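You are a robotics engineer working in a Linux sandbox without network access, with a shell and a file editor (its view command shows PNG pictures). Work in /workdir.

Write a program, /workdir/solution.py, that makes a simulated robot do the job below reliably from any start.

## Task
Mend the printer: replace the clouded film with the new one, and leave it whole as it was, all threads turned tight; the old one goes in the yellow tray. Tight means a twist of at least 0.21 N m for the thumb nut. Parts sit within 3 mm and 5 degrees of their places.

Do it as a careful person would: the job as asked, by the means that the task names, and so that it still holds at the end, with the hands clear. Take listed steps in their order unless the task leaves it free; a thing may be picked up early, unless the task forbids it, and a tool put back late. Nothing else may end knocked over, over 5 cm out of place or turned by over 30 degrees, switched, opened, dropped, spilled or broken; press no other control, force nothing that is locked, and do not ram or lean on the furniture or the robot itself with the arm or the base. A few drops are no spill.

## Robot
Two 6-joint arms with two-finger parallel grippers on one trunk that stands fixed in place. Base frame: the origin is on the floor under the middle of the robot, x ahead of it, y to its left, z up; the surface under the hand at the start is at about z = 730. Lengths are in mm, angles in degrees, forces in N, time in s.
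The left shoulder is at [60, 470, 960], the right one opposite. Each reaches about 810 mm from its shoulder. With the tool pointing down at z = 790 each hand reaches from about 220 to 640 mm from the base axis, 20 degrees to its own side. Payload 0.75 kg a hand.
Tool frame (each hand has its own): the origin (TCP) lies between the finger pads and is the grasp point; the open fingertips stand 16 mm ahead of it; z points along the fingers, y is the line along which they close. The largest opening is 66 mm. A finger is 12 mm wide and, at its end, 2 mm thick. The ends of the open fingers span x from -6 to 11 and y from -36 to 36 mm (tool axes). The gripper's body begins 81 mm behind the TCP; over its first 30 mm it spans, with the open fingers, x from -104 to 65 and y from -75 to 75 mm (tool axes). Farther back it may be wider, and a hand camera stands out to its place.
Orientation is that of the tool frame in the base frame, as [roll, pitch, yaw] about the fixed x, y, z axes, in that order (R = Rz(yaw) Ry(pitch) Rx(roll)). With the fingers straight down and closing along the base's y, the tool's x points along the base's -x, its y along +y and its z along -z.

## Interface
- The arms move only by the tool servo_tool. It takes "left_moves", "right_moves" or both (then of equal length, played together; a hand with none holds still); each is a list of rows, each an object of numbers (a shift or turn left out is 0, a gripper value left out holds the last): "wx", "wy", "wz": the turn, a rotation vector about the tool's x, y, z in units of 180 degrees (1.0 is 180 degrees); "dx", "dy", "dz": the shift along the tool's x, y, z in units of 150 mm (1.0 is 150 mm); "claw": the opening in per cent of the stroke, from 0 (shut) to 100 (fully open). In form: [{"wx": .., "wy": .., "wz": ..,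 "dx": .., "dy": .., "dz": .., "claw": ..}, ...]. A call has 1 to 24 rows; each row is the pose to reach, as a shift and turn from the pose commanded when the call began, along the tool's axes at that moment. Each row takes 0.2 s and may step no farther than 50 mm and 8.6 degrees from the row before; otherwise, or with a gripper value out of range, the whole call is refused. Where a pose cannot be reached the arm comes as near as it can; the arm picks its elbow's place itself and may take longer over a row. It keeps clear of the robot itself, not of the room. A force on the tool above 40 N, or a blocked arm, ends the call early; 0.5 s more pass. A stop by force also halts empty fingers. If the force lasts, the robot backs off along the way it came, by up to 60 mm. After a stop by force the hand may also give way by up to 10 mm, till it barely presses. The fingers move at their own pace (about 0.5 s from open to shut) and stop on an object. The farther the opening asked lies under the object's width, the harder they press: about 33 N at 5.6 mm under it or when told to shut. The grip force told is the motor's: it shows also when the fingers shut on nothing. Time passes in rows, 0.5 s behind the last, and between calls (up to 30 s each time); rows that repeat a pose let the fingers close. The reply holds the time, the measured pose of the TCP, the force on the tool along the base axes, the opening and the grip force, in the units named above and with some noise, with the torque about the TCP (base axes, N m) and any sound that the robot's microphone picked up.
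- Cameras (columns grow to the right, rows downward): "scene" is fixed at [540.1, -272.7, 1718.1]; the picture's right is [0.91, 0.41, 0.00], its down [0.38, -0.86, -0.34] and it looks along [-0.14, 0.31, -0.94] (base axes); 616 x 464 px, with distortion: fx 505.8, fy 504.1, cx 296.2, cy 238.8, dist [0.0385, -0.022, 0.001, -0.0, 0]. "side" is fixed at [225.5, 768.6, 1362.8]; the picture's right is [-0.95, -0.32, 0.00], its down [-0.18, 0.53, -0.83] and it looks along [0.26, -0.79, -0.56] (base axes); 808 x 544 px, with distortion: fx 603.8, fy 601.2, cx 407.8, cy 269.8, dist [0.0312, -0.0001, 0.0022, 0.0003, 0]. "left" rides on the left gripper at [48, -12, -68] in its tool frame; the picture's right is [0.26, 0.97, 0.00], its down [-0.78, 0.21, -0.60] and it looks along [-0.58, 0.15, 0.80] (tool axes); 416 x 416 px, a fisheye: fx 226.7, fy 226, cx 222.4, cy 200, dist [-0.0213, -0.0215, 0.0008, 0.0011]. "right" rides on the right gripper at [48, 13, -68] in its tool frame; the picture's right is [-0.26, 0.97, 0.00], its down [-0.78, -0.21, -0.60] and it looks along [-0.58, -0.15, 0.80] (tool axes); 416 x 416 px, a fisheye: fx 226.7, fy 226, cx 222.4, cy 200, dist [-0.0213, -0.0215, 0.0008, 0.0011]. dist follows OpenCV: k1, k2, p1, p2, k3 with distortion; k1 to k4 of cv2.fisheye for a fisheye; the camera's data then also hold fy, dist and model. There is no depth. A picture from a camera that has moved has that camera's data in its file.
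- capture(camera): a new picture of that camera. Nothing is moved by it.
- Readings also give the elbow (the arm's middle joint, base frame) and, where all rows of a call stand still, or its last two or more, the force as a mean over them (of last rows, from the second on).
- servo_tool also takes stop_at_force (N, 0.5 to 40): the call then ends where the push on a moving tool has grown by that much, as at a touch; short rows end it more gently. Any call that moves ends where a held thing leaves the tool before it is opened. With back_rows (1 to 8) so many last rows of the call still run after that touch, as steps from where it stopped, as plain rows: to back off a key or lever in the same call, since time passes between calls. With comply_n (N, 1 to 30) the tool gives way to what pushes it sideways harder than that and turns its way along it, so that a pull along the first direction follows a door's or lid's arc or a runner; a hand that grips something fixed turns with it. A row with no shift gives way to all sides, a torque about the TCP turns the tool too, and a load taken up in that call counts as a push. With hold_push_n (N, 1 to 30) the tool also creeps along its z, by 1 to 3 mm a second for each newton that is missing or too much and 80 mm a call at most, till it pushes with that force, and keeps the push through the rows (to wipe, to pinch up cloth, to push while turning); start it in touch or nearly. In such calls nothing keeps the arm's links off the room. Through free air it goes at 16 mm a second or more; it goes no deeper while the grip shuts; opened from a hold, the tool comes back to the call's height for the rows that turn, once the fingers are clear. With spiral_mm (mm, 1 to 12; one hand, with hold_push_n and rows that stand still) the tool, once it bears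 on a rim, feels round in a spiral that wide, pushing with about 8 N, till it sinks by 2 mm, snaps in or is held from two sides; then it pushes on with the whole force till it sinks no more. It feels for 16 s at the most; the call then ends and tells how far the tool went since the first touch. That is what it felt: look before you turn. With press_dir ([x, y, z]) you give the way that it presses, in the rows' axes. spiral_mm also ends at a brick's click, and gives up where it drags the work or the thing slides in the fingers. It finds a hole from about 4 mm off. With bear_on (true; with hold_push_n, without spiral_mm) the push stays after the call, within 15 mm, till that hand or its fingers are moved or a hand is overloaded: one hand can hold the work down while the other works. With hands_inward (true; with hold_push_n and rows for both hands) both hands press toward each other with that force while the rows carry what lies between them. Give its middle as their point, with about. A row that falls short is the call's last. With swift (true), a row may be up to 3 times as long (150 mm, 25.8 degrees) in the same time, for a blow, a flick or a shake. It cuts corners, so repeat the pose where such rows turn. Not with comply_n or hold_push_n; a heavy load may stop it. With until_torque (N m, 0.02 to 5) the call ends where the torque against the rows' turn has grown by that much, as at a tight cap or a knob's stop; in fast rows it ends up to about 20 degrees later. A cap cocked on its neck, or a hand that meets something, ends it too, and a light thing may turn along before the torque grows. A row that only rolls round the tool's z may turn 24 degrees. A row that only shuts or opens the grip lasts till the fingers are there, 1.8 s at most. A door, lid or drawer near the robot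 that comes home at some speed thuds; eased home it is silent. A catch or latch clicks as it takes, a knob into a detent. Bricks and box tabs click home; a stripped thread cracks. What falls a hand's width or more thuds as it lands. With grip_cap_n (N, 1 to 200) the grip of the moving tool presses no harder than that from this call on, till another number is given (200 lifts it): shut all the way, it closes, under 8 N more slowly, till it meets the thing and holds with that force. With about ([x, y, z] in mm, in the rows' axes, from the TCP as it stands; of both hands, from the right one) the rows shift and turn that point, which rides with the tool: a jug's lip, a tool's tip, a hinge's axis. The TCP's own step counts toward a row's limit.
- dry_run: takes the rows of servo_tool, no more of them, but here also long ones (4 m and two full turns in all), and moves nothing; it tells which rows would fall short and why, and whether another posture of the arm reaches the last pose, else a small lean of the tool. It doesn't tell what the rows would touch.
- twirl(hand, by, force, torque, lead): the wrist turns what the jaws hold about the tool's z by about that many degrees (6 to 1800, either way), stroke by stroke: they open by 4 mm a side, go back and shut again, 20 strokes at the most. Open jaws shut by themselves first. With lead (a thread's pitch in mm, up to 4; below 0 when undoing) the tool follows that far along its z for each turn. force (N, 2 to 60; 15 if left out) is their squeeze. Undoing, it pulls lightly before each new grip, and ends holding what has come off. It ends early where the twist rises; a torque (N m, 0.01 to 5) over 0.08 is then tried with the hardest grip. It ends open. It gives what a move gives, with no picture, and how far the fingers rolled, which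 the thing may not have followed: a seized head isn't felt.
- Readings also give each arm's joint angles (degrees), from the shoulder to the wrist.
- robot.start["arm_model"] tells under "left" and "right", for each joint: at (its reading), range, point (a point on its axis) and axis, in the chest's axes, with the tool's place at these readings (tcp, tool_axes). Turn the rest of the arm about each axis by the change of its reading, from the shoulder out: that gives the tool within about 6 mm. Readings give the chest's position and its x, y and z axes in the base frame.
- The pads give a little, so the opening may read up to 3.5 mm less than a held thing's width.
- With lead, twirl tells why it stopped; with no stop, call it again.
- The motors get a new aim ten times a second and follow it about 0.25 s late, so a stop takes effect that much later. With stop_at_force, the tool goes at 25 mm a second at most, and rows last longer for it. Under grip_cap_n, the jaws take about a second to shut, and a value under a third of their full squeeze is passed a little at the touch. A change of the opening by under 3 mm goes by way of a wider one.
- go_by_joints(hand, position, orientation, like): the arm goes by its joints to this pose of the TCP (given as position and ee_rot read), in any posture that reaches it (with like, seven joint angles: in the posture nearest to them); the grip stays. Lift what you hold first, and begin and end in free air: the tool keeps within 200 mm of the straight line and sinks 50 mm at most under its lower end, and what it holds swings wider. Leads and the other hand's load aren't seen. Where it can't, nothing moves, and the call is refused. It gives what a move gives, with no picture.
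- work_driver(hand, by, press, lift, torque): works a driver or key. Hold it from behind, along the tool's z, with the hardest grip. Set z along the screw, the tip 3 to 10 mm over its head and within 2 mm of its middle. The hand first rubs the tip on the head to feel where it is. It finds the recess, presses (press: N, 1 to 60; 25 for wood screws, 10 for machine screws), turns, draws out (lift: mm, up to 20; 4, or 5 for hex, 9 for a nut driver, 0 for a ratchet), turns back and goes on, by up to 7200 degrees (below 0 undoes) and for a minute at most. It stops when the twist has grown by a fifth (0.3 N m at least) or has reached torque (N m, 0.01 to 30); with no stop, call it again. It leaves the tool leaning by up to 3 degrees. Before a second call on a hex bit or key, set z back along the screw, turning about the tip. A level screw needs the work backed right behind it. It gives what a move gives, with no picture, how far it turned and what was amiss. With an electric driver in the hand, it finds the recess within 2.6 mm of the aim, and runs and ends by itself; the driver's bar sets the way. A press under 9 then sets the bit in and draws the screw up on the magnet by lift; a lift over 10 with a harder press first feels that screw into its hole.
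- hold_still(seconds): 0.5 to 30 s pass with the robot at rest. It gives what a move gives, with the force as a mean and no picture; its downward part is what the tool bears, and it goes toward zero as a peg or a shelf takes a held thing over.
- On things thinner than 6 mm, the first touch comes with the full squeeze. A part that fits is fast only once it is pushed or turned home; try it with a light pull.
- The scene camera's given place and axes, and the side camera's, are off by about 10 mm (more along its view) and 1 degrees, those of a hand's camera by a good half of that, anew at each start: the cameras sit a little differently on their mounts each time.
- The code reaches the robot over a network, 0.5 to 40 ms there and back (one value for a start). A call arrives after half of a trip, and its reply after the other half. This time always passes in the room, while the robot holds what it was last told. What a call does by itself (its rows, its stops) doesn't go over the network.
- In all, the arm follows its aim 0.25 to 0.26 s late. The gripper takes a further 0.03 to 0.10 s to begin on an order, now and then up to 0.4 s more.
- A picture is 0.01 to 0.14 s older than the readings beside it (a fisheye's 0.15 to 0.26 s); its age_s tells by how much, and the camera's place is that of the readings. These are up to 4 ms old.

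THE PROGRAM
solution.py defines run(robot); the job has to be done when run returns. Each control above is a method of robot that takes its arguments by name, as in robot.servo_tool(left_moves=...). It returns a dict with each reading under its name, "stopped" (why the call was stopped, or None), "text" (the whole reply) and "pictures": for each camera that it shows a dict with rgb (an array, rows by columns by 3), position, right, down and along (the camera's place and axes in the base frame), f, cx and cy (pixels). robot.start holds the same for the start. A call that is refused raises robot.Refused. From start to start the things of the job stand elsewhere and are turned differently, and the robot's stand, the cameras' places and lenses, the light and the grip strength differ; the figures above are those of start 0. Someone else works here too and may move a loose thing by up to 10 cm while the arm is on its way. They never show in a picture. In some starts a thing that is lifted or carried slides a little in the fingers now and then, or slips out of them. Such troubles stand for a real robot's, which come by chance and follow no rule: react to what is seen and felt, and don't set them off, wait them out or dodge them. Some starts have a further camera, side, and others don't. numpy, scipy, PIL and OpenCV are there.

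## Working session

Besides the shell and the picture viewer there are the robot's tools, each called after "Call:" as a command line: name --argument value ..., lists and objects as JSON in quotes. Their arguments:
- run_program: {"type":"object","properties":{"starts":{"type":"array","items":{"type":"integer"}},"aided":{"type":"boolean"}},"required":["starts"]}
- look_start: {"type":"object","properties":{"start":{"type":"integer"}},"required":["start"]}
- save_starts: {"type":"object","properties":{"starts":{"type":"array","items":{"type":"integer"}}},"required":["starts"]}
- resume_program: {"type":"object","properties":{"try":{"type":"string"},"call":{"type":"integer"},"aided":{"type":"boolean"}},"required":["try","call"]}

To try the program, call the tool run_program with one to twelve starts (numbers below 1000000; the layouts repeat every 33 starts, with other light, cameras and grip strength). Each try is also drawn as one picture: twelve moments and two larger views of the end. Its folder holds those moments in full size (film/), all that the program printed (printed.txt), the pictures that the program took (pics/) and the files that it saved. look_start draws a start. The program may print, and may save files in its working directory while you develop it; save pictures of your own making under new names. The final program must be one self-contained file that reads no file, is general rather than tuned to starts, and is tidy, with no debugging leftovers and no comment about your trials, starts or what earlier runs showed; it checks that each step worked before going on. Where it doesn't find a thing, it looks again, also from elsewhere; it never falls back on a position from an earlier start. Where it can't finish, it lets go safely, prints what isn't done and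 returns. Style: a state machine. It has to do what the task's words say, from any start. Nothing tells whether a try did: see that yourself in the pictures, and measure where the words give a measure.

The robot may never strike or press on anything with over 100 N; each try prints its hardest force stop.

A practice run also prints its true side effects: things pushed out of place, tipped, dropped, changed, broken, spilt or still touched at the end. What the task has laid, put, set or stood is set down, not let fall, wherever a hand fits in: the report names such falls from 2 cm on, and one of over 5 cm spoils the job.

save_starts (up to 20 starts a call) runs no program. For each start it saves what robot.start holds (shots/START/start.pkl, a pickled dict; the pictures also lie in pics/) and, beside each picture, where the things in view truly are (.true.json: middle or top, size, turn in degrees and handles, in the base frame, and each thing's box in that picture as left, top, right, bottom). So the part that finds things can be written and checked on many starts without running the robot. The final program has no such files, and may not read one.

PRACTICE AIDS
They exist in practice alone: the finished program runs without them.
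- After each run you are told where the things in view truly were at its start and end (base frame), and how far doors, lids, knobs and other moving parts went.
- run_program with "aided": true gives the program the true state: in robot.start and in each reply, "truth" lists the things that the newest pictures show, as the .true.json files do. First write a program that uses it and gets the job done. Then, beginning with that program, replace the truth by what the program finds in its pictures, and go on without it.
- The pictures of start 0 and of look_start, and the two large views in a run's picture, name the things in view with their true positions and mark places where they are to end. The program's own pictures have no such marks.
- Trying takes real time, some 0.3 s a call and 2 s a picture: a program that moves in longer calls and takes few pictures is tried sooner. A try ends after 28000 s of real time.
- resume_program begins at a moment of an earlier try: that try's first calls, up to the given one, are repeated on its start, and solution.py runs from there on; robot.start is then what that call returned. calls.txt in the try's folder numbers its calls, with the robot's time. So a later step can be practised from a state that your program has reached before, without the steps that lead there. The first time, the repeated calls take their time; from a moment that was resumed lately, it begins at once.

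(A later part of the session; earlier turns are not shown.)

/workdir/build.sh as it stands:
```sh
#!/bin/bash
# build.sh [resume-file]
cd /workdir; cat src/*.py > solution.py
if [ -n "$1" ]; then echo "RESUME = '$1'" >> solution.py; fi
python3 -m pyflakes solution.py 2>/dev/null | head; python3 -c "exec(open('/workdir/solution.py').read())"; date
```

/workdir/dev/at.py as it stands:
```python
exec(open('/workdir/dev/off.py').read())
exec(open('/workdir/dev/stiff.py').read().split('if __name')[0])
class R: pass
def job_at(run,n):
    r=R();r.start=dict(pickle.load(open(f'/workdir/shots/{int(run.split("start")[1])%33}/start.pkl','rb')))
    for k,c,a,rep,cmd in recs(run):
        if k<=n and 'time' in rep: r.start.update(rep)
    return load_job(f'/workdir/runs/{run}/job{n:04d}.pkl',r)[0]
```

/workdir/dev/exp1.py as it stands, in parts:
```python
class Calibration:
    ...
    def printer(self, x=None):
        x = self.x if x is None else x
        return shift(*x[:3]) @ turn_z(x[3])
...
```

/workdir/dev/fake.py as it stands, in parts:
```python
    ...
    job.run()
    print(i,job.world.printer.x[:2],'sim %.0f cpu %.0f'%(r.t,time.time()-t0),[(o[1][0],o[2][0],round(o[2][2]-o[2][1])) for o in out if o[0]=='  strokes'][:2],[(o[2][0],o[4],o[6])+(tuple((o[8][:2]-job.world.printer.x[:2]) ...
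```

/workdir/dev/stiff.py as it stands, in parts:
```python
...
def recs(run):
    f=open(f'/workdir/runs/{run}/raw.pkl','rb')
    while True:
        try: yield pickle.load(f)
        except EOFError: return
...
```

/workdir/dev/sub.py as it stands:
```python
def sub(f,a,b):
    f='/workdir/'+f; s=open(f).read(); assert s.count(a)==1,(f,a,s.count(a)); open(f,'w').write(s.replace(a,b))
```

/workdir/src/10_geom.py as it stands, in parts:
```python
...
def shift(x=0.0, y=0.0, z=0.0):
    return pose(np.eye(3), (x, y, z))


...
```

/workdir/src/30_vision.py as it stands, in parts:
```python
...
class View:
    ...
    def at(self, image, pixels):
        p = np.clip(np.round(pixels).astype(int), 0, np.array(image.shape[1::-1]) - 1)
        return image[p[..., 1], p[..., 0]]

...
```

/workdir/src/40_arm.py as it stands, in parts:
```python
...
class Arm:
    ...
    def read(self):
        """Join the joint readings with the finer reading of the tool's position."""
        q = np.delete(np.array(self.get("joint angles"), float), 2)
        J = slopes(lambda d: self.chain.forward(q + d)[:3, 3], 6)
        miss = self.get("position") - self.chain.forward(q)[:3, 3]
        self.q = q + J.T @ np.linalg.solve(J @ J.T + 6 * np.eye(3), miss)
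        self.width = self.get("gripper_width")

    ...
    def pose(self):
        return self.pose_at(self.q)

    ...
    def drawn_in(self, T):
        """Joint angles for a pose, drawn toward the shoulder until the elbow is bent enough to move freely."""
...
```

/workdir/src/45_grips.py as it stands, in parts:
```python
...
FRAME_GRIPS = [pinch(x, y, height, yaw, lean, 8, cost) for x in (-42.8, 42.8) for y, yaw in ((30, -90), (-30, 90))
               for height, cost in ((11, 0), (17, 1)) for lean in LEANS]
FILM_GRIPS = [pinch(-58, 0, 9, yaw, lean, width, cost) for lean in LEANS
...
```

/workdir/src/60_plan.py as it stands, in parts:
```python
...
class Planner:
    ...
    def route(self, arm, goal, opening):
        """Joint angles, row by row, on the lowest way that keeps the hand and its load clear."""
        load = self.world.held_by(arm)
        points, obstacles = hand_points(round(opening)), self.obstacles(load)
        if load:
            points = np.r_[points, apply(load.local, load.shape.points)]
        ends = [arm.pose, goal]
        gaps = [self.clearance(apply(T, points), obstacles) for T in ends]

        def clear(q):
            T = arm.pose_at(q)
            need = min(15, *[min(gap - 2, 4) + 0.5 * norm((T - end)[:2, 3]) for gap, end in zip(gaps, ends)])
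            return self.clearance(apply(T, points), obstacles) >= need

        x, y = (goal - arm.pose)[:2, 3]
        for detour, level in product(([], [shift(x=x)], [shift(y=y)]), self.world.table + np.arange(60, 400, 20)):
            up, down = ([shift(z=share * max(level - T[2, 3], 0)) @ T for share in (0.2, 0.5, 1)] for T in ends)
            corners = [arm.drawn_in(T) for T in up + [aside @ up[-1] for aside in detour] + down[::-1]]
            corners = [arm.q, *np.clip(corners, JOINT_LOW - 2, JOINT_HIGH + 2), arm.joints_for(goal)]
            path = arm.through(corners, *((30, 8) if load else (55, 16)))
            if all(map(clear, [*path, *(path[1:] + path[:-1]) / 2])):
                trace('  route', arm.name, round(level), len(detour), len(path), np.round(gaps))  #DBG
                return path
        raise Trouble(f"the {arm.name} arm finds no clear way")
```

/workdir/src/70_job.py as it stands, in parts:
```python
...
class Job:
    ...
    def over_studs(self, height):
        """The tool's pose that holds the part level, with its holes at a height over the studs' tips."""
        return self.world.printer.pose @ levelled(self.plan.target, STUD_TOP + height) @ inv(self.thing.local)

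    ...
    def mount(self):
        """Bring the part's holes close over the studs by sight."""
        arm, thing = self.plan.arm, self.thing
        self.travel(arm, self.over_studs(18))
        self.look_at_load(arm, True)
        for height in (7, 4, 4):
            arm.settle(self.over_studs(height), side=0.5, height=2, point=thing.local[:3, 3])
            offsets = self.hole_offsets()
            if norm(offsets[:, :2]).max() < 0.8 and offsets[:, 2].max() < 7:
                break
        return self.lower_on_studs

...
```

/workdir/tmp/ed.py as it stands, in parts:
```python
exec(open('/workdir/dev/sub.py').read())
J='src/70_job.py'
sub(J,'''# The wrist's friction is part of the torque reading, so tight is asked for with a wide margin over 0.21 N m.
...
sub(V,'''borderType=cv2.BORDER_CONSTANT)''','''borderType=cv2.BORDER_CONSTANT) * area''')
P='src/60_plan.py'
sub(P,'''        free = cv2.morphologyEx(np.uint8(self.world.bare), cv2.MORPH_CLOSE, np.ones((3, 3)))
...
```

Call:
run_program --starts '[198,199,200,201,202,203]' --aided true

```text
start 198: the program ran to its end; ended at 756 s after 509 calls; force stops 0; side effects: none; picture: runs/024_start198/film.png
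truly, at the start (base frame, mm): new film middle [458.0, -214.0, 740.0], turned 2.0 degrees; vat frame middle [433.0, -25.0, 809.0], turned -90.0 degrees; thumb nut middle [433.0, 61.0, 832.0], turned -90.0 degrees; thumb nut middle [433.0, -111.0, 832.0], turned -90.0 degrees; clouded film middle [423.0, -25.0, 800.0], turned -90.0 degrees; yellow tray top [405.0, 225.0, 734.0], turned -90.0 degrees; yellow tray middle [405.0, 225.0, 742.0], turned -90.0 degrees; small printer middle [455.0, -25.0, 837.0], turned -90.0 degrees; vat film leaflet middle [739.0, 212.0, 863.0], turned -88.0 degrees; printed van middle [335.0, 515.0, 739.0], turned 10.0 degrees; magnet tin middle [455.0, 510.0, 738.0], turned -98.0 degrees
truly, at the end (base frame, mm): new film middle [423.0, -24.0, 800.0], turned -90.0 degrees; vat frame middle [433.0, -26.0, 809.0], turned -90.0 degrees; thumb nut middle [433.0, 61.0, 832.0], turned 133.0 degrees; thumb nut middle [433.0, -111.0, 832.0], turned 76.0 degrees; clouded film middle [411.0, 227.0, 744.0], turned 0.0 degrees; yellow tray top [405.0, 225.0, 734.0], turned -90.0 degrees; printed van middle [335.0, 515.0, 739.0], turned 10.0 degrees; magnet tin middle [455.0, 510.0, 738.0], turned -98.0 degrees; deckhouse middle [460.0, -598.0, 747.0], turned -95.0 degrees; brown parts box right side middle [383.0, 616.0, 731.0], turned to 0.0 degrees (shut 90.0, open 0.0); ballast block middle [380.0, -625.0, 739.0], turned -82.0 degrees; towing bollard middle [545.0, -555.0, 743.0], turned -98.0 degrees; brown parts box right back ear middle [467.0, 616.0, 731.0], turned to 0.0 degrees (shut 90.0, open 0.0); brown parts box right front ear middle [296.0, 616.0, 731.0], turned to -0.0 degrees (shut 90.0, open 0.0); towing winch middle [550.0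, -635.0, 744.0], turned -80.0 degrees; brown parts box right lid wing middle [549.0, 627.0, 731.0], turned to 0.0 degrees (shut 90.0, open 0.0)
truly, parts that move: brown parts box right side turns from 90 (shut) to 0 (open) degrees: 0 at the start, 0 to 0 on the way, 0 at the end; brown parts box right back ear turns from 90 (shut) to 0 (open) degrees: 0 at the start, 0 to 0 on the way, 0 at the end; brown parts box right front ear turns from 90 (shut) to 0 (open) degrees: -0 at the start, -0 to -0 on the way, -0 at the end; brown parts box right lid wing turns from 90 (shut) to 0 (open) degrees: 0 at the start, 0 to 0 on the way, 0 at the end; brown parts box back wall turns from 90 (shut) to 0 (open) degrees: -0 at the start, -0 to -0 on the way, -0 at the end; brown parts box front wall turns from 90 (shut) to 0 (open) degrees: -0 at the start, -0 to -0 on the way, -0 at the end
pick: test drop
set_down: test drop
pick: the clouded film has moved
mount: test drop
mount: test drop
The new film is in, both thumb nuts are tight, and the clouded film lies in the tray.

start 199: the program ran to its end; ended at 819 s after 559 calls; force stops 0; side effects: none; picture: runs/024_start199/film.png
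truly, at the start (base frame, mm): new film middle [459.0, -332.0, 740.0], turned -133.0 degrees; vat frame middle [433.0, -125.0, 809.0], turned -90.0 degrees; thumb nut middle [433.0, -39.0, 832.0], turned -90.0 degrees; thumb nut middle [433.0, -211.0, 832.0], turned -90.0 degrees; clouded film middle [423.0, -125.0, 800.0], turned -90.0 degrees; yellow tray top [405.0, 125.0, 734.0], turned -90.0 degrees; yellow tray middle [405.0, 125.0, 742.0], turned -90.0 degrees; small printer middle [455.0, -125.0, 837.0], turned -90.0 degrees
truly, at the end (base frame, mm): new film middle [423.0, -124.0, 800.0], turned -90.0 degrees; vat frame middle [433.0, -124.0, 809.0], turned -90.0 degrees; thumb nut middle [433.0, -39.0, 832.0], turned 70.0 degrees; thumb nut middle [433.0, -211.0, 832.0], turned 65.0 degrees; clouded film middle [403.0, 125.0, 744.0], turned -1.0 degrees; yellow tray top [405.0, 125.0, 734.0], turned -90.0 degrees; brown parts box right side middle [383.0, 516.0, 731.0], turned to 0.0 degrees (shut 90.0, open 0.0); printed van middle [335.0, 415.0, 739.0], turned 10.0 degrees; brown parts box right back ear middle [467.0, 516.0, 731.0], turned to 0.0 degrees (shut 90.0, open 0.0); magnet tin middle [455.0, 410.0, 738.0], turned -98.0 degrees; brown parts box middle [383.0, 620.0, 731.0], turned -90.0 degrees; brown parts box back wall middle [468.0, 620.0, 731.0], turned to -0.0 degrees (shut 90.0, open 0.0); brown parts box right lid wing middle [549.0, 527.0, 731.0], turned to 0.0 degrees (shut 90.0, open 0.0); deckhouse middle [460.0, -698.0, 747.0], turned -95.0 degrees; towing bollard middle [545.0, -655.0, 743.0], turned -98.0 degrees; brown parts box lid middle [547.0, 620.0, 731.0], turned to -0.0 degrees (shut 90.0, open 0.0)
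truly, parts that move: brown parts box right side turns from 90 (shut) to 0 (open) degrees: 0 at the start, 0 to 0 on the way, 0 at the end; brown parts box right back ear turns from 90 (shut) to 0 (open) degrees: 0 at the start, 0 to 0 on the way, 0 at the end; brown parts box right front ear turns from 90 (shut) to 0 (open) degrees: -0 at the start, -0 to -0 on the way, -0 at the end; brown parts box back wall turns from 90 (shut) to 0 (open) degrees: -0 at the start, -0 to -0 on the way, -0 at the end; brown parts box front wall turns from 90 (shut) to 0 (open) degrees: -0 at the start, -0 to -0 on the way, -0 at the end; brown parts box right lid wing turns from 90 (shut) to 0 (open) degrees: 0 at the start, 0 to 0 on the way, 0 at the end; brown parts box wall top turns from 90 (shut) to 0 (open) degrees: -0 at the start, -0 to -0 on the way, -0 at the end; brown parts box lid turns from 90 (shut) to 0 (open) degrees: -0 at the start, -0 to -0 on the way, -0 at the end
pick: test drop
set_down: stopped in row 9 (right hand): the held thing left the tool; the commanded pose is now the measured one
set_down: test drop
mount: test drop
mount: test drop
mount: stopped in row 9 (right hand): the held thing left the tool; the commanded pose is now the measured one
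The new film is in, both thumb nuts are tight, and the clouded film lies in the tray.

start 200: the program ran to its end; ended at 560 s after 352 calls; force stops 3, the hardest at 40 N; side effects: none; picture: runs/024_start200/film.png
truly, at the start (base frame, mm): new film middle [402.0, -365.0, 740.0], turned 69.0 degrees; vat frame middle [383.0, -75.0, 809.0], turned -90.0 degrees; thumb nut middle [383.0, 11.0, 832.0], turned -90.0 degrees; thumb nut middle [383.0, -161.0, 832.0], turned -90.0 degrees; clouded film middle [373.0, -75.0, 800.0], turned -90.0 degrees; yellow tray top [355.0, 175.0, 734.0], turned -90.0 degrees; small printer middle [405.0, -75.0, 837.0], turned -90.0 degrees; yellow tray middle [355.0, 175.0, 742.0], turned -90.0 degrees; vat film leaflet middle [636.0, 84.0, 863.0], turned -93.0 degrees; sealed resin bottle middle [740.0, -300.0, 822.0], turned -98.0 degrees
truly, at the end (base frame, mm): new film middle [402.0, -365.0, 740.0], turned 69.0 degrees; vat frame middle [392.0, -104.0, 809.0], turned -111.0 degrees; thumb nut middle [259.0, 29.0, 740.0], turned -32.0 degrees; thumb nut middle [503.0, -237.0, 740.0], turned -91.0 degrees; clouded film middle [373.0, -75.0, 800.0], turned -90.0 degrees; yellow tray top [355.0, 175.0, 734.0], turned -90.0 degrees; magnet tin middle [405.0, 460.0, 738.0], turned -98.0 degrees; deckhouse middle [410.0, -648.0, 747.0], turned -95.0 degrees; brown parts box right back ear middle [417.0, 566.0, 731.0], turned to 0.0 degrees (shut 90.0, open 0.0); towing bollard middle [495.0, -605.0, 743.0], turned -98.0 degrees; brown parts box right side middle [333.0, 566.0, 731.0], turned to 0.0 degrees (shut 90.0, open 0.0); printed van middle [285.0, 465.0, 739.0], turned 10.0 degrees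; brown parts box right lid wing middle [499.0, 577.0, 731.0], turned to 0.0 degrees (shut 90.0, open 0.0); ballast block middle [330.0, -675.0, 739.0], turned -82.0 degrees; brown parts box right front ear middle [247.0, 566.0, 731.0], turned to -0.0 degrees (shut 90.0, open 0.0); brown parts box back wall middle [418.0, 670.0, 731.0], turned to -0.0 degrees (shut 90.0, open 0.0)
truly, parts that move: brown parts box right back ear turns from 90 (shut) to 0 (open) degrees: 0 at the start, 0 to 0 on the way, 0 at the end; brown parts box right side turns from 90 (shut) to 0 (open) degrees: 0 at the start, 0 to 0 on the way, 0 at the end; brown parts box right lid wing turns from 90 (shut) to 0 (open) degrees: 0 at the start, 0 to 0 on the way, 0 at the end; brown parts box right front ear turns from 90 (shut) to 0 (open) degrees: -0 at the start, -0 to -0 on the way, -0 at the end; brown parts box back wall turns from 90 (shut) to 0 (open) degrees: -0 at the start, -0 to -0 on the way, -0 at the end; brown parts box lid turns from 90 (shut) to 0 (open) degrees: -0 at the start, -0 to -0 on the way, -0 at the end
set_down: test drop
pick: stopped in row 4 (left hand): the force on the tool passed its limit at 40 N (the readings are from after the stop); the commanded pose is now the measured one
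pick: test drop
pick: the clouded film sticks on the studs
pick: the clouded film sticks on the studs
pick: stopped in row 6 (left hand): the force on the tool passed its limit at 40 N (the readings are from after the stop); the commanded pose is now the measured one
pick: the clouded film sticks on the studs
recover: stopped in row 1 (left hand): the force on the tool passed its limit at 40 N (the readings are from after the stop); the commanded pose is now the measured one
pick: the clouded film sticks on the studs
pick: the clouded film sticks on the studs
The printer is not mended.
Not done: the clouded film is not put in the tray.
Not done: the new film is not fitted.
Not done: the frame is not fitted.
Not done: the right thumb nut is not fitted.
Not done: the left thumb nut is not fitted.

start 201: the program ran to its end; ended at 604 s after 344 calls; force stops 0; side effects: none; picture: runs/024_start201/film.png
truly, at the start (base frame, mm): new film middle [427.0, -238.0, 740.0], turned -16.0 degrees; vat frame middle [383.0, -25.0, 809.0], turned -90.0 degrees; thumb nut middle [383.0, 61.0, 832.0], turned -90.0 degrees; thumb nut middle [383.0, -111.0, 832.0], turned -90.0 degrees; clouded film middle [373.0, -25.0, 800.0], turned -90.0 degrees; yellow tray top [355.0, 225.0, 734.0], turned -90.0 degrees; small printer middle [405.0, -25.0, 837.0], turned -90.0 degrees; yellow tray middle [355.0, 225.0, 742.0], turned -90.0 degrees; vat film leaflet middle [632.0, 216.0, 863.0], turned -93.0 degrees
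truly, at the end (base frame, mm): new film middle [427.0, -238.0, 740.0], turned -16.0 degrees; vat frame middle [398.0, -59.0, 809.0], turned -115.0 degrees; thumb nut middle [268.0, 88.0, 740.0], turned -91.0 degrees; thumb nut middle [252.0, -69.0, 740.0], turned -1.0 degrees; clouded film middle [373.0, -26.0, 800.0], turned -91.0 degrees; yellow tray top [355.0, 225.0, 734.0], turned -90.0 degrees; magnet tin middle [405.0, 510.0, 738.0], turned -98.0 degrees; deckhouse middle [410.0, -598.0, 747.0], turned -95.0 degrees; towing bollard middle [495.0, -555.0, 743.0], turned -98.0 degrees; printed van middle [285.0, 515.0, 739.0], turned 10.0 degrees; brown parts box right back ear middle [417.0, 616.0, 731.0], turned to 0.0 degrees (shut 90.0, open 0.0); ballast block middle [330.0, -625.0, 739.0], turned -82.0 degrees; brown parts box right side middle [333.0, 616.0, 731.0], turned to 0.0 degrees (shut 90.0, open 0.0); towing winch middle [500.0, -635.0, 744.0], turned -80.0 degrees; brown parts box right lid wing middle [499.0, 627.0, 731.0], turned to 0.0 degrees (shut 90.0, open 0.0); brown parts box right front ear middle [247.0, 616.0, 731.0], turned to -0.0 degrees (shut 90.0, open 0.0)
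truly, parts that move: brown parts box right back ear turns from 90 (shut) to 0 (open) degrees: 0 at the start, 0 to 0 on the way, 0 at the end; brown parts box right side turns from 90 (shut) to 0 (open) degrees: 0 at the start, 0 to 0 on the way, 0 at the end; brown parts box right lid wing turns from 90 (shut) to 0 (open) degrees: 0 at the start, 0 to 0 on the way, 0 at the end; brown parts box right front ear turns from 90 (shut) to 0 (open) degrees: -0 at the start, -0 to -0 on the way, -0 at the end; brown parts box back wall turns from 90 (shut) to 0 (open) degrees: -0 at the start, -0 to -0 on the way, -0 at the end; brown parts box lid turns from 90 (shut) to 0 (open) degrees: -0 at the start, -0 to -0 on the way, -0 at the end; brown parts box lid flap turns from 90 (shut) to 0 (open) degrees: 0 at the start, 0 to 0 on the way, 0 at the end
set_down: test drop
pick: the fingers shut to 0.0 mm, not on the clouded film
pick: the clouded film sticks on the studs
find: the clouded film is not in sight
find: the clouded film is not in sight
find: the clouded film is not in sight
find: the clouded film is not in sight
find: the clouded film is not in sight
find: the clouded film is not in sight
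find: the clouded film is not in sight
The printer is not mended.
Not done: the clouded film is not put in the tray.
Not done: the new film is not fitted.
Not done: the frame is not fitted.
Not done: the right thumb nut is not fitted.
Not done: the left thumb nut is not fitted.

start 202: the program ran to its end; ended at 424 s after 270 calls; force stops 0; side effects: none; picture: runs/024_start202/film.png
truly, at the start (base frame, mm): new film middle [510.0, -192.0, 740.0], turned 161.0 degrees; vat frame middle [433.0, 25.0, 809.0], turned -90.0 degrees; thumb nut middle [433.0, 111.0, 832.0], turned -90.0 degrees; thumb nut middle [433.0, -61.0, 832.0], turned -90.0 degrees; clouded film middle [423.0, 25.0, 800.0], turned -90.0 degrees; yellow tray top [405.0, 275.0, 734.0], turned -90.0 degrees; small printer middle [455.0, 25.0, 837.0], turned -90.0 degrees; yellow tray middle [405.0, 275.0, 742.0], turned -90.0 degrees
truly, at the end (base frame, mm): new film middle [510.0, -192.0, 740.0], turned 161.0 degrees; vat frame middle [408.0, -7.0, 830.0], turned -91.0 degrees; thumb nut middle [287.0, 148.0, 740.0], turned -1.0 degrees; thumb nut middle [293.0, -43.0, 740.0], turned 30.0 degrees; clouded film middle [414.0, 36.0, 823.0], turned -90.0 degrees; yellow tray top [405.0, 275.0, 734.0], turned -90.0 degrees; deckhouse middle [460.0, -548.0, 747.0], turned -95.0 degrees; ballast block middle [380.0, -575.0, 739.0], turned -82.0 degrees; magnet tin middle [455.0, 560.0, 738.0], turned -98.0 degrees; printed van middle [335.0, 565.0, 739.0], turned 10.0 degrees; towing bollard middle [545.0, -505.0, 743.0], turned -98.0 degrees; towing winch middle [550.0, -585.0, 744.0], turned -80.0 degrees; brown parts box right side middle [383.0, 666.0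, 731.0], turned to 0.0 degrees (shut 90.0, open 0.0); brown parts box right back ear middle [467.0, 666.0, 731.0], turned to 0.0 degrees (shut 90.0, open 0.0); brown parts box right front ear middle [297.0, 666.0, 731.0], turned to -0.0 degrees (shut 90.0, open 0.0); yellow tray middle [405.0, 275.0, 742.0], turned -90.0 degrees
truly, parts that move: brown parts box right side turns from 90 (shut) to 0 (open) degrees: 0 at the start, 0 to 0 on the way, 0 at the end; brown parts box right back ear turns from 90 (shut) to 0 (open) degrees: 0 at the start, 0 to 0 on the way, 0 at the end; brown parts box right front ear turns from 90 (shut) to 0 (open) degrees: -0 at the start, -0 to -0 on the way, -0 at the end; brown parts box right lid wing turns from 90 (shut) to 0 (open) degrees: 0 at the start, 0 to 0 on the way, 0 at the end
set_down: test drop
find: the frame is not in sight
pick: test drop
pick: the clouded film sticks on the studs
recover: there is no way to move the clouded film
recover: there is no way to move the clouded film
recover: there is no way to move the clouded film
recover: there is no way to move the clouded film
recover: there is no way to move the clouded film
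recover: there is no way to move the clouded film
recover: there is no way to move the clouded film
The printer is not mended.
Not done: the clouded film is not put in the tray.
Not done: the new film is not fitted.
Not done: the frame is not fitted.
Not done: the right thumb nut is not fitted.
Not done: the left thumb nut is not fitted.

start 203: the program ran to its end; ended at 752 s after 466 calls; force stops 0; side effects: none; picture: runs/024_start203/film.png
truly, at the start (base frame, mm): new film middle [277.0, -195.0, 740.0], turned -110.0 degrees; vat frame middle [383.0, 25.0, 809.0], turned -90.0 degrees; thumb nut middle [383.0, 111.0, 832.0], turned -90.0 degrees; thumb nut middle [383.0, -61.0, 832.0], turned -90.0 degrees; clouded film middle [373.0, 25.0, 800.0], turned -90.0 degrees; yellow tray top [355.0, 275.0, 734.0], turned -90.0 degrees; small printer middle [405.0, 25.0, 837.0], turned -90.0 degrees; yellow tray middle [355.0, 275.0, 742.0], turned -90.0 degrees; vat film leaflet middle [660.0, 206.0, 863.0], turned -101.0 degrees
truly, at the end (base frame, mm): new film middle [254.0, -126.0, 752.0], turned -78.0 degrees; vat frame middle [476.0, -207.0, 743.0], turned -91.0 degrees; thumb nut middle [267.0, 132.0, 740.0], turned -61.0 degrees; thumb nut middle [264.0, -42.0, 740.0], turned 54.0 degrees; clouded film middle [358.0, 280.0, 744.0], turned 0.0 degrees; yellow tray top [355.0, 275.0, 734.0], turned -90.0 degrees; deckhouse middle [410.0, -548.0, 747.0], turned -95.0 degrees; magnet tin middle [405.0, 560.0, 738.0], turned -98.0 degrees; towing bollard middle [495.0, -505.0, 743.0], turned -98.0 degrees; ballast block middle [330.0, -575.0, 739.0], turned -82.0 degrees; towing winch middle [500.0, -585.0, 744.0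], turned -80.0 degrees; printed van middle [285.0, 565.0, 739.0], turned 10.0 degrees; brown parts box right back ear middle [417.0, 666.0, 731.0], turned to 0.0 degrees (shut 90.0, open 0.0); brown parts box right side middle [333.0, 666.0, 731.0], turned to 0.0 degrees (shut 90.0, open 0.0); brown parts box right lid wing middle [499.0, 677.0, 731.0], turned to 0.0 degrees (shut 90.0, open 0.0); yellow tray middle [355.0, 275.0, 742.0], turned -90.0 degrees
truly, parts that move: brown parts box right back ear turns from 90 (shut) to 0 (open) degrees: 0 at the start, 0 to 0 on the way, 0 at the end; brown parts box right side turns from 90 (shut) to 0 (open) degrees: 0 at the start, 0 to 0 on the way, 0 at the end; brown parts box right lid wing turns from 90 (shut) to 0 (open) degrees: 0 at the start, 0 to 0 on the way, 0 at the end; brown parts box right front ear turns from 90 (shut) to 0 (open) degrees: -0 at the start, -0 to -0 on the way, -0 at the end; brown parts box back wall turns from 90 (shut) to 0 (open) degrees: -0 at the start, -0 to -0 on the way, -0 at the end
pick: test drop
pick: test drop
mount: test drop
find: the right thumb nut is not in sight
find: the right thumb nut is not in sight
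find: the right thumb nut is not in sight
find: the right thumb nut is not in sight
find: the right thumb nut is not in sight
find: the right thumb nut is not in sight
find: the right thumb nut is not in sight
find: the right thumb nut is not in sight
find: the right thumb nut is not in sight
The printer is not mended.
Not done: the new film is not fitted.
Not done: the frame is not fitted.
Not done: the right thumb nut is not fitted.
Not done: the left thumb nut is not fitted.
```

```bash
cd /workdir && grep -B6 -A14 "TROUBLE stopped" runs/024_start199/log.txt | cut -c1-170 | grep -v "slide\|reply\|settled"; grep DROP runs/024*/log.txt
```

```text
[176 278s]   look right q 1.00 162 [-0.2   0.29  1.28  0.22  0.16 -0.02]
[176 278s]   measure frame q 0.98 237 [ 0.19  0.62  0.56  0.15 -0.03 -0.1 ] err [-0.8 -1.7 -1.8] -0 tilt 0
[176 278s] STATE set_down frame cpu 28
[176 278s]   route right 988 0 36 [ 9. 27.]
[177 280s] TROUBLE stopped in row 9 (right hand): the held thing left the tool; the commanded pose is now the measured one
[177 280s] STATE recover frame cpu 28
[182 285s] STATE decide frame cpu 28
[183 285s]   search scene left thumb nut q 1.00 33 [302.8  -12.91 728.  ] 120 err [-0.2  0.1 -2. ] 1 tilt 0
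[183 285s]   search scene right thumb nut q 1.00 16 [ 557.98 -388.13  728.93] 90 err [-1.1 -1.2 -1.1] 2 tilt 0
[183 285s]   search scene tray q 0.50 55 [408.35 127.34 728.83] 90 err [ 3.3  2.3 -1.2] 90 tilt 0
[183 285s] STATE find clouded film cpu 29
[183 285s]   route right 788 0 9 [19. 30.]
[185 288s]   search scene frame q 0.85 122 [ 392.91 -168.71  788.02] 20 err [-0.1 -1.7 -7. ] -0 tilt 6
[185 288s]   route right 788 0 9 [30. 30.]
[187 293s]   look right q 0.84 240 [ 1.02 -1.44  0.62  0.09  0.07  0.76]
[187 293s]   search right frame q 0.91 208 [ 393.71 -166.66  791.83] 20 err [-0.4 -0.2 -3.2] -0 tilt 6
[187 293s] STATE decide frame cpu 30
[188 293s]   search scene left thumb nut q 1.00 33 [302.8  -12.89 728.08] 120 err [-0.2  0.1 -1.9] 1 tilt 0
[188 293s]   search scene right thumb nut q 1.00 16 [ 557.98 -388.05  728.93] 90 err [-1.1 -1.1 -1.1] 2 tilt 0
--
[330 494s]   grip 8.5 33.1
[332 496s]   look right q 0.99 98 [ 2.23  0.96 -0.41  0.09 -0.24 -0.27]
[332 496s]   measure frame q 0.71 198 [ 1.23 -1.01 -3.97 -2.58 -0.99 -0.61] err [-0.3 -1.2 -4.8] -1 tilt 180
[332 496s] STATE mount frame cpu 76
[332 496s]   route right 1029 0 37 [23. 18.]
[333 500s] TROUBLE stopped in row 9 (right hand): the held thing left the tool; the commanded pose is now the measured one
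[333 500s] STATE recover frame cpu 76
[338 506s] STATE decide frame cpu 76
[339 506s]   search scene left thumb nut q 1.00 33 [302.87 -12.82 728.89] 119 err [-0.1  0.2 -1.1] 0 tilt 0
[339 506s]   search scene right thumb nut q 1.00 16 [ 557.96 -388.14  728.93] 90 err [-1.1 -1.2 -1.1] 2 tilt 0
[339 506s]   search scene clouded film q 1.00 202 [404.2  135.26 733.11] 89 err [ 1.   0.2 -0.9] 0 tilt 0
[339 506s]   search scene tray q 0.50 55 [408.48 121.96 728.87] 90 
[339 506s] STATE find frame cpu 79
[339 506s]   route right 789 0 9 [24. 30.]
[341 510s]   search scene frame q 0.88 152 [ 300.07 -214.4   728.89] 0 err [-0.9 -0.4 -1.1] -0 tilt 180
[341 510s]   route right 789 0 9 [30. 30.]
[343 515s]   look right q 0.83 197 [ 0.92  0.19  0.12  0.19 -0.27 -0.36]
[343 515s]   search right frame q 0.91 235 [ 300.17 -214.97  727.35] 0 err [-0.8 -1.1 -2.7] 0 tilt 180
[343 515s] STATE decide frame cpu 80
[344 515s]   search scene left thumb nut q 1.00 33 [302.86 -12.83 728.84] 119 err [-0.1  0.2 -1.2] 0 tilt 0
runs/024_start198/log.txt:[140 233s] DROP frame off [-0.31 -1.14 40.96]
runs/024_start198/log.txt:[191 304s] DROP clouded film off [  6.24 129.44 179.5 ]
runs/024_start198/log.txt:[243 382s] DROP new film on [  24.15 -178.79  130.52]
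runs/024_start198/log.txt:[295 451s] DROP frame on [-133.13  -19.7   -16.35]
runs/024_start199/log.txt:[151 244s] DROP frame off [-1.36 -0.96 45.95]
runs/024_start199/log.txt:[202 316s] DROP clouded film off [-1.09 -1.51 94.05]
runs/024_start199/log.txt:[252 388s] DROP new film on [  32.74 -214.08  -15.84]
runs/024_start199/log.txt:[311 464s] DROP frame on [-158.88  -58.68  105.21]
runs/024_start200/log.txt:[154 247s] DROP frame off [  2.35 -18.61 170.52]
runs/024_start200/log.txt:[203 320s] DROP clouded film off [ 0.56  0.42 12.9 ]
runs/024_start201/log.txt:[151 245s] DROP frame off [  4.87 -21.56 187.64]
runs/024_start202/log.txt:[145 234s] DROP frame off [-15.21 -42.07  59.31]
runs/024_start202/log.txt:[193 310s] DROP clouded film off [-0.63  1.13 22.01]
runs/024_start203/log.txt:[153 242s] DROP frame off [-0.5  -0.72 27.92]
runs/024_start203/log.txt:[205 317s] DROP clouded film off [-0.35  0.78 22.93]
runs/024_start203/log.txt:[257 392s] DROP new film on [ -39.21 -114.84   68.09]
```

```bash
cd /workdir && for s in 200 201 202; do echo == $s; grep -A26 -m1 "DROP" runs/024_start$s/log.txt | cut -c1-170 | grep -v "slide\|reply\|settled\|route\|nut q\|tray q"; done; echo == 203; grep -A24 "DROP new" runs/024_start203/log.txt | cut -c1-170 | grep -v "slide\|reply\|settled\|route"
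```

```text
== 200
[154 247s] DROP frame off [  2.35 -18.61 170.52]
[156 249s] TROUBLE test drop
[156 249s] STATE recover frame cpu 20
[160 253s] STATE decide frame cpu 20
[161 253s]   search scene new film q 1.00 122 [ 395.01 -362.04  729.54] 159 err [ 2.3 -0.6 -0.5] -0 tilt 0
[161 253s] STATE find clouded film cpu 22
[163 257s]   search scene frame q 0.79 75 [379.15 -84.58 790.19] -14 err [ -2.8   1.4 -25.8] -1 tilt 13
[165 262s]   look right q 0.71 132 [ 0.87 -0.25  0.38  0.2  -0.35 -0.14]
[165 262s]   search right frame q 0.51 79 [385.67 -79.64 791.11] -12 err [  4.    6.2 -24.9] 1 tilt 13
[165 262s] STATE decide frame cpu 23
[166 262s]   search scene new film q 1.00 122 [ 395.01 -362.05  729.54] 159 err [ 2.3 -0.7 -0.5] -0 tilt 0
[166 262s] STATE pick clouded film cpu 25
[166 262s]   plan clouded film left yaw 0 lean 20 Thing [15.  0.  4.] 0
[169 271s]   look left q 0.77 176 [ 0.05  1.24 -0.25  0.28 -0.27  0.21]
[171 273s]   look left q 0.73 180 [0.06 0.4  0.28 0.23 0.24 0.14]
[175 278s]   grip 33.0 33.0
== 201
[151 245s] DROP frame off [  4.87 -21.56 187.64]
[153 248s] TROUBLE test drop
[153 248s] STATE recover frame cpu 21
[157 252s] STATE decide frame cpu 22
[158 252s] STATE find clouded film cpu 22
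[160 255s]   search scene frame q 0.59 63 [380.84 -47.39 789.09] -22 err [  0.8  -7.4 -25.9] -2 tilt 18
[162 259s]   look right q 0.80 164 [ 0.64  0.38  0.15  0.01 -0.16 -0.16]
[162 259s]   search right frame q 0.53 62 [ 427.63 -222.72  731.75] -106 err [  47.6 -182.6  -83.2] -86 tilt 18
[162 259s] STATE decide frame cpu 24
[163 259s] STATE pick clouded film cpu 25
[163 259s]   plan clouded film left yaw -90 lean 0 Thing [15.  0.  4.] 0
[166 268s]   look left q 0.62 243 [-0.37  0.46 -0.09 -0.41  0.12 -0.42]
[168 270s]   look left q 0.62 240 [ 0.33  0.16  0.02 -0.31 -0.11 -0.24]
[175 280s]   grip 0.0 22.9
[175 280s] TROUBLE the fingers shut to 0.0 mm, not on the clouded film
== 202
[145 234s] DROP frame off [-15.21 -42.07  59.31]
[147 236s] TROUBLE test drop
[147 236s] STATE recover frame cpu 21
[151 240s] STATE decide frame cpu 21
[152 240s]   search scene new film q 1.00 133 [ 507.96 -198.43  729.4 ] -109 err [ 1.2  3.  -0.6] 0 tilt 0
[152 240s] STATE find clouded film cpu 22
[154 244s]   search scene frame q 0.62 63 [417.78 -16.11 789.8 ] -4 err [ -0.2   2.9 -14.2] -1 tilt 9
[156 248s]   look right q 0.72 158 [ 0.51 -0.28 -0.38  0.   -0.48 -0.19]
[156 248s]   search right frame NOT FOUND
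[158 251s]   look right q 0.72 162 [-0.71 -0.41  1.92 -0.18 -0.28  0.36]
[158 251s]   search right frame NOT FOUND
[161 259s]   look left q 0.84 240 [-0.26  1.27  0.79 -0.35  0.35 -0.16]
[161 259s]   search left frame NOT FOUND
[163 262s]   look left q 0.90 133 [ 0.67 -0.63  1.4   0.11  0.27 -0.11]
[163 262s]   search left frame NOT FOUND
[166 269s]   look right q 0.88 38 [ 1.    1.18  1.01 -0.06 -0.35  0.17]
[166 269s]   search right frame NOT FOUND
== 203
[257 392s] DROP new film on [ -39.21 -114.84   68.09]
[259 395s] TROUBLE test drop
[259 395s] STATE recover new film cpu 41
[263 399s] STATE decide new film cpu 41
[264 399s]   search scene left thumb nut q 1.00 17 [267.98 132.42 729.77] 27 err [ 0.9  0.5 -0.2] -2 tilt 0
[264 399s]   search scene clouded film q 0.98 128 [358.29 289.1  734.14] 89 err [ 0.  -0.9  0.1] -1 tilt 0
[264 399s]   search scene tray q 0.99 89 [356.48 275.8  728.96] 90 err [ 1.5  0.8 -1. ] 90 tilt 0
[264 399s] STATE find new film cpu 44
[266 405s]   search scene new film q 0.98 109 [ 265.17 -123.15  729.43] 10 err [  1.3   1.  -12.6] -2 tilt 7
[268 410s]   look right q 0.88 86 [ 2.2   0.63  1.78  0.22 -0.23  0.02]
[268 410s]   search right new film q 0.69 164 [ 263.78 -121.35  734.55] 11 err [-0.2  2.5 -7.6] -1 tilt 7
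[268 410s] STATE decide new film cpu 46
[269 410s]   search scene left thumb nut q 1.00 17 [267.99 132.36 729.77] 27 err [ 0.9  0.4 -0.2] -2 tilt 0
[269 410s]   search scene right thumb nut NOT FOUND
[269 410s]   search scene frame q 0.93 128 [ 473.94 -207.58  729.79] -1 err [-2.1 -0.6 -0.2] 0 tilt 0
[269 410s]   search scene clouded film q 0.98 128 [358.3  289.07 734.14] 89 err [ 0.  -1.   0.1] -1 tilt 0
[269 410s]   search scene tray q 0.99 89 [356.44 275.78 728.96] 90 err [ 1.4  0.8 -1. ] 90 tilt 0
[269 410s] STATE find new film cpu 49
[271 417s]   search scene right thumb nut NOT FOUND
[273 420s]   look right q 0.96 78 [ 0.8   0.22  0.22  0.15  0.02 -0.01]
[273 420s]   search right right thumb nut NOT FOUND
```

```bash
cd /workdir && export OMP_NUM_THREADS=1 OPENBLAS_NUM_THREADS=1; cat > tmp/t5.py <<'EOF'
exec(open('/workdir/dev/at.py').read())
for run,ns in (('024_start199',(175,177)),('024_start199',(331,333)),('022_start135',(136,137))):
    for n,c,ar,r,cmd in recs(run):
        if n in ns:
            print(run,n,r['time'],r['right_position'],r['right_gripper_width'],r['right_contact_force'],[l for l in r['text'].split('\n') if not l.startswith(('left_','right_','time','chest'))])
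            if n==ns[1]:
                print(np.array([[row[k]*s for k,s in zip(('dx','dy','dz','wx','wy','wz'),(150,150,150,180,180,180))] for row in ar['right_moves'][:11]]).round(0).T)
EOF
python3 tmp/t5.py; sed -n 170,178p runs/024_start199/calls.txt | cut -c1-100; cat > dev/routes.py <<'EOF'
import sys,glob,collections
d=collections.defaultdict(list)
for f in sorted(sum([glob.glob(f'/workdir/runs/{p}_*/log.txt') for p in sys.argv[1:]],[])):
    for l in open(f):
        if 'STATE' in l: st=l.split('STATE ')[1].split(' cpu')[0]
        if ' route ' in l and st.split()[0] in('set_down','mount'): d[st].append(l.split()[4]+'d'*int(l.split()[5]))
for k,v in d.items(): print(k,' '.join(v))
EOF
python3 dev/routes.py 022 023
```

```text
024_start199 175 277.5 [388.7, -150.2, 866.2] 8.5 [2.3, 1.7, -9.5] ["right joints allow a turn about the tool's z of: [220.0, -130.0]"]
024_start199 177 280.2 [383.7, -161.0, 996.9] 0.0 [-11.6, -11.3, -5.1] ["right joints allow a turn about the tool's z of: [200.0, -140.0]", 'stopped in row 9 (right hand): the held thing left the tool; the commanded pose is now the measured one']
[[   1.    1.    0.    0.    3.    9.   14.   19.   24.   30.   35.]
 [   1.    0.   -1.   -1.   -1.    2.    4.    6.    9.   11.   13.]
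 [ -12.  -42.  -72. -101. -122. -120. -121. -122. -122. -123. -123.]
 [  -0.   -0.   -0.   -0.   -0.   -1.   -1.   -1.   -1.   -1.   -1.]
 [   0.    0.    0.    0.    0.    0.    1.    1.    1.    1.    1.]
 [   0.    0.   -0.   -0.    3.   11.   19.   27.   34.   42.   50.]]
024_start199 331 495.6 [317.6, -212.3, 797.2] 8.5 [-0.8, 0.1, -12.0] ["right joints allow a turn about the tool's z of: [230.0, -110.0]"]
024_start199 333 499.9 [321.9, -209.4, 988.3] 0.0 [-0.2, 0.3, 4.3] ["right joints allow a turn about the tool's z of: [230.0, -120.0]", 'stopped in row 9 (right hand): the held thing left the tool; the commanded pose is now the measured one']
[[  -2.   -6.  -12.  -17.  -23.  -29.  -34.  -36.  -41.  -47.  -53.]
 [  -0.   -1.   -3.   -3.   -5.   -8.   -8.   -6.  -11.  -16.  -21.]
 [ -13.  -43.  -72. -102. -132. -161. -192. -223. -217. -218. -219.]
 [  -0.   -0.   -0.   -0.    0.   -0.    0.    0.   -2.   -1.   -1.]
 [   0.    0.    0.    0.    0.    0.    0.    0.    3.    4.    5.]
 [  -0.   -0.   -0.   -0.   -0.   -0.   -0.    0.    6.   14.   22.]]
022_start135 136 231.7 [338.8, 7.0, 850.2] 0.0 [0.1, -1.6, -8.2] ["right joints allow a turn about the tool's z of: [20.0, -320.0]"]
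022_start135 137 232.8 [338.9, 7.7, 851.8] 0.0 [5.3, 9.2, 2.9] ["right joints allow a turn about the tool's z of: [20.0, -320.0]", 'stopped in row 3 (right hand): the held thing left the tool; the commanded pose is now the measured one']
[[ -4.   0.   1.   1.]
 [ -2.  -1.  -1.  -1.]
 [ 11.  -7.  -9. -10.]
 [  1.   0.  -0.  -0.]
 [ -1.  -0.  -0.  -0.]
 [ -0.  -0.  -0.  -0.]]
170 270.0 s servo_tool
171 271.3 s servo_tool
172 272.9 s servo_tool
173 274.4 s servo_tool
174 275.9 s servo_tool
175 277.5 s servo_tool
176 277.5 s capture
177 280.2 s servo_tool
178 280.9 s servo_tool
set_down left thumb nut 868 869 869 850 850 849 868 869 869 849 868 869 869 867 870 849 869 829 868 848 848 868 850 869
set_down right thumb nut 829 849 869 851 870 869 869 869 849 869 868 869 849 828 850 869 870 869 869 848 849 869 850 849
set_down frame 989 890 1009 991 990 889 889 891 889 890 987 1009 1027 968 870 990 869 890 968 867 989 1009 990 889
set_down clouded film 990 989 989 991 889 1009 990 991 949 990 987 989 987 989 992 910 990 990 988 907 969 989 990 989
mount new film 990 1029 869 891 989 869 890 991 1049 990 987 869 907 989 1012 1050 1050 1010 988 1047 1049 889 1010 989
mount frame 991 869 989 991 989 869 870 871 869 870 987 989 1027 989 873 990 870 870 968 867 989 1009 990 870
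mount right thumb nut 851 870 868 871 869 869 870 871 870 871 867 869 867 850 873 870 850 870 869 868 849 869 850 870
mount left thumb nut 871 869 868 889 870 889 871 871 870 870 867 868 867 871 873 870 869 848 868 868 788 870 869 870 870
```

```bash
cd /workdir && export OMP_NUM_THREADS=1 OPENBLAS_NUM_THREADS=1; mkdir -p old/s24 && cp src/*.py old/s24/; cat > tmp/e1.py <<'EOF'
exec(open('/workdir/dev/sub.py').read())
sub('src/60_plan.py','''        x, y = (goal - arm.pose)[:2, 3]
        for detour, level in product(([], [shift(x=x)], [shift(y=y)]), self.world.table + np.arange(60, 400, 20)):
            up, down = ([shift(z=share * max(level - T[2, 3], 0)) @ T for share in (0.2, 0.5, 1)] for T in ends)
            corners = [arm.drawn_in(T) for T in up + [aside @ up[-1] for aside in detour] + down[::-1]]
''','''        lanes = [np.inf, min(T[0, 3] for T in ends), *(self.world.printer.pose[0, 3] - (90, 130))]
        for level, lane in product(self.world.table + np.arange(60, 400, 20), lanes):
            up, down = ([shift(z=share * max(level - T[2, 3], 0)) @ T for share in (0.2, 0.5, 1)] for T in ends)
            detour = [shift(x=lane - T[0, 3]) @ T for T in (up[-1], down[-1]) if T[0, 3] > lane]
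            corners = [arm.drawn_in(T) for T in up + detour + down[::-1]]
''')
sub('src/60_plan.py','''        """Joint angles, row by row, on the lowest way that keeps the hand and its load clear."""''','''        """Joint angles, row by row, on the lowest clear way: straight, or along a lane nearer to the robot."""''')
sub('src/45_grips.py','((11, 0), (17, 1))','((5, 0), (14, 1.5))')
sub('dev/fake.py',"[:6],flush=True)","[:6] if len(sys.argv)>1 else '',' '.join(str(o[2])+'d'*o[3] for p,o in zip(out,out[1:]) if o[0]=='  route' and p[0]=='STATE' and p[1].split()[0] in('mount','set_down')),flush=True)")
EOF
python3 tmp/e1.py && ./build.sh; python3 dev/fake.py 2>&1 | grep -v "^The new"| cut -c1-200
```

```text
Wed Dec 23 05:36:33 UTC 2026
0 [433. -25.] sim 431 cpu 5 [('l', 0, 336), ('r', 0, 336)]  790d 790d 870d 890dd 870d 850d 790d 790d
1 [ 433. -125.] sim 423 cpu 6 [('r', 0, 336), ('r', 0, 336)]  790d 790dd 870d 910dd 870dd 870d 790dd 790d
2 [383. -75.] sim 424 cpu 4 [('l', 0, 336), ('r', 0, 336)]  790d 790d 870d 890d 890dd 870d 790d 790d
3 [383. -25.] sim 424 cpu 5 [('l', 0, 336), ('r', 0, 336)]  790d 790d 870d 890dd 870d 870d 790d 790d
4 [433.  25.] sim 427 cpu 5 [('l', 0, 336), ('r', 0, 336)]  790d 790d 870 890dd 890dd 830d 790d 790d
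5 [383.  25.] sim 417 cpu 4 [('l', 0, 336), ('r', 0, 336)]  790d 790d 870dd 890dd 870 870dd 790d 790d
6 [ 383. -125.] sim 407 cpu 4 [('r', 0, 336), ('r', 0, 336)]  790d 790d 870d 910 870 870d 790d 790d
7 [433.  75.] sim 544 cpu 5 [('l', 0, 336), ('r', 20, 144)]  790d 790dd 870 890dd 890 870 790dd 790d
8 [433.  25.] sim 440 cpu 6 [('l', 0, 336), ('r', 0, 336)]  790d 790dd 910d 890dd 870dd 910d 790dd 790d
9 [383. -75.] sim 420 cpu 4 [('l', 0, 336), ('r', 0, 336)]  790d 790d 870d 890d 870d 870d 790d 790d
10 [483. -75.] sim 533 cpu 4 [('l', 30, 120), ('r', 0, 336)]  790d 790dd 870 910dd 870 790d 790dd 790d
11 [433.  25.] sim 429 cpu 6 [('l', 0, 336), ('r', 0, 336)]  790d 790dd 870 890dd 870dd 830d 790dd 790d
12 [433. -25.] sim 418 cpu 5 [('l', 0, 336), ('r', 0, 336)]  790d 790dd 870 890dd 870dd 830d 790dd 790d
13 [ 433. -125.] sim 414 cpu 5 [('r', 0, 336), ('r', 0, 336)]  790d 790d 870 910dd 870dd 870 790d 790d
14 [433. -25.] sim 417 cpu 5 [('l', 0, 336), ('r', 0, 336)]  790d 790dd 870 890dd 870dd 830d 790dd 790d
15 [383. -25.] sim 421 cpu 4 [('l', 0, 336), ('r', 0, 336)]  790d 790d 870d 890dd 890dd 870d 790d 790d
16 [433. -75.] sim 539 cpu 6 [('l', 20, 144), ('r', 0, 336)]  790d 790dd 870d 890 890dd 870d 790dd 790d
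17 [383.  25.] sim 417 cpu 4 [('l', 0, 336), ('r', 0, 336)]  790d 790d 870dd 890dd 870 870dd 790d 790d
18 [383.  75.] sim 444 cpu 6 [('l', 0, 336), ('r', 0, 336)]  790d 790d 870 890dd 850 890dd 870 790d 790d
19 [383. -25.] sim 419 cpu 5 [('l', 0, 336), ('r', 0, 336)]  790d 790d 870d 890dd 870 870d 790d 790d
20 [433. -25.] sim 426 cpu 6 [('l', 0, 336), ('r', 0, 336)]  790d 790d 870d 890dd 870d 850d 790d 790d
21 [433.  25.] sim 432 cpu 5 [('l', 0, 336), ('r', 0, 336)]  790d 790d 870 890dd 870dd 850d 790d 790d
22 [383. -75.] sim 430 cpu 5 [('l', 0, 336), ('r', 0, 336)]  790d 790dd 870d 890d 890dd 870d 790dd 790d
23 [383. -25.] sim 416 cpu 4 [('l', 0, 336), ('r', 0, 336)]  790d 790d 870 890dd 870dd 830dd 790d 790d
24 [483.  75.] sim 555 cpu 4 [('l', 0, 336), ('r', 30, 120)]  790d 790dd 870 890dd 890d 790d 790dd 790d
25 [383.  25.] sim 432 cpu 6 [('l', 0, 336), ('r', 0, 336)]  790d 790dd 870d 890dd 870dd 850d 790dd 790d
26 [433. -75.] sim 532 cpu 5 [('l', 20, 144), ('r', 0, 336)]  790d 790d 870 890 870dd 830d 790d 790d
27 [483. -75.] sim 535 cpu 4 [('l', 30, 120), ('r', 0, 336)]  790d 790d 870 910dd 870dd 790d 790d 790d
28 [383. -75.] sim 421 cpu 4 [('l', 0, 336), ('r', 0, 336)]  790d 790d 870d 890d 890dd 870d 790d 790d
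29 [433.  75.] sim 545 cpu 5 [('l', 0, 336), ('r', 20, 144)]  790d 790dd 870 890dd 870 870 790dd 790d
30 [383.  75.] sim 441 cpu 6 [('l', 0, 336), ('r', 0, 336)]  790d 790dd 910d 890dd 890dd 910d 790dd 790d
31 [383.  25.] sim 420 cpu 5 [('l', 0, 336), ('r', 0, 336)]  790d 790d 870d 890dd 870d 870d 790d 790d
32 [433. -75.] sim 533 cpu 5 [('l', 10, 132), ('r', 0, 336)]  790d 790dd 870d 890 870dd 870d 790dd 790d
```

```bash
cd /workdir && export OMP_NUM_THREADS=1 OPENBLAS_NUM_THREADS=1; cat dev/show.py; cat > tmp/e1.py <<'EOF'
exec(open('/workdir/dev/sub.py').read())
sub('src/60_plan.py','need = min(15, ','need = min(20, ')
sub('src/70_job.py','self.over_studs(18)','self.over_studs(24)')
EOF
python3 tmp/e1.py && ./build.sh; python3 dev/show.py 024_start200 163 165 -c2 && cp tmp/m.png tmp/m1.png;  python3 dev/show.py 024_start202 156 158 161 -c3
```

```text
# show.py run n1 n2 ... : overlays believed poses on snapshots
exec(open('/workdir/dev/off.py').read())
SH={'frame':FRAME,'clouded film':OLD_FILM,'new film':NEW_FILM,'tray':TRAY,'left thumb nut':NUT,'right thumb nut':NUT}
def bodies_of(v): return [(SH[n],T) for n,T in v.d['things'].items() if T is not None]+[(PRINTER,v.d['printer'])]
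if __name__=='__main__':
    a=[x for x in sys.argv[2:] if not x.startswith('-')];o=[x for x in sys.argv[2:] if x.startswith('-')]
    S=next((float(x[2:]) for x in o if x[1]=='s'),1.5);cols=next((int(x[2:]) for x in o if x[1]=='c'),3)
    ims=[]
    for n in a:
        v=load(f'/workdir/runs/{sys.argv[1]}/snap{int(n):04d}.pkl')
        im=draw(v,[] if '-n' in o else [(s,inv(v.pose)@T) for s,T in bodies_of(v)],S,alledges='-a' in o)
        cv2.putText(im,f"{n} {v.d['state']}",(4,14),0,0.5,(255,255,255));ims.append(im)
    sheet(ims,min(cols,len(ims)))
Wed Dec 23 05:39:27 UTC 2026
```

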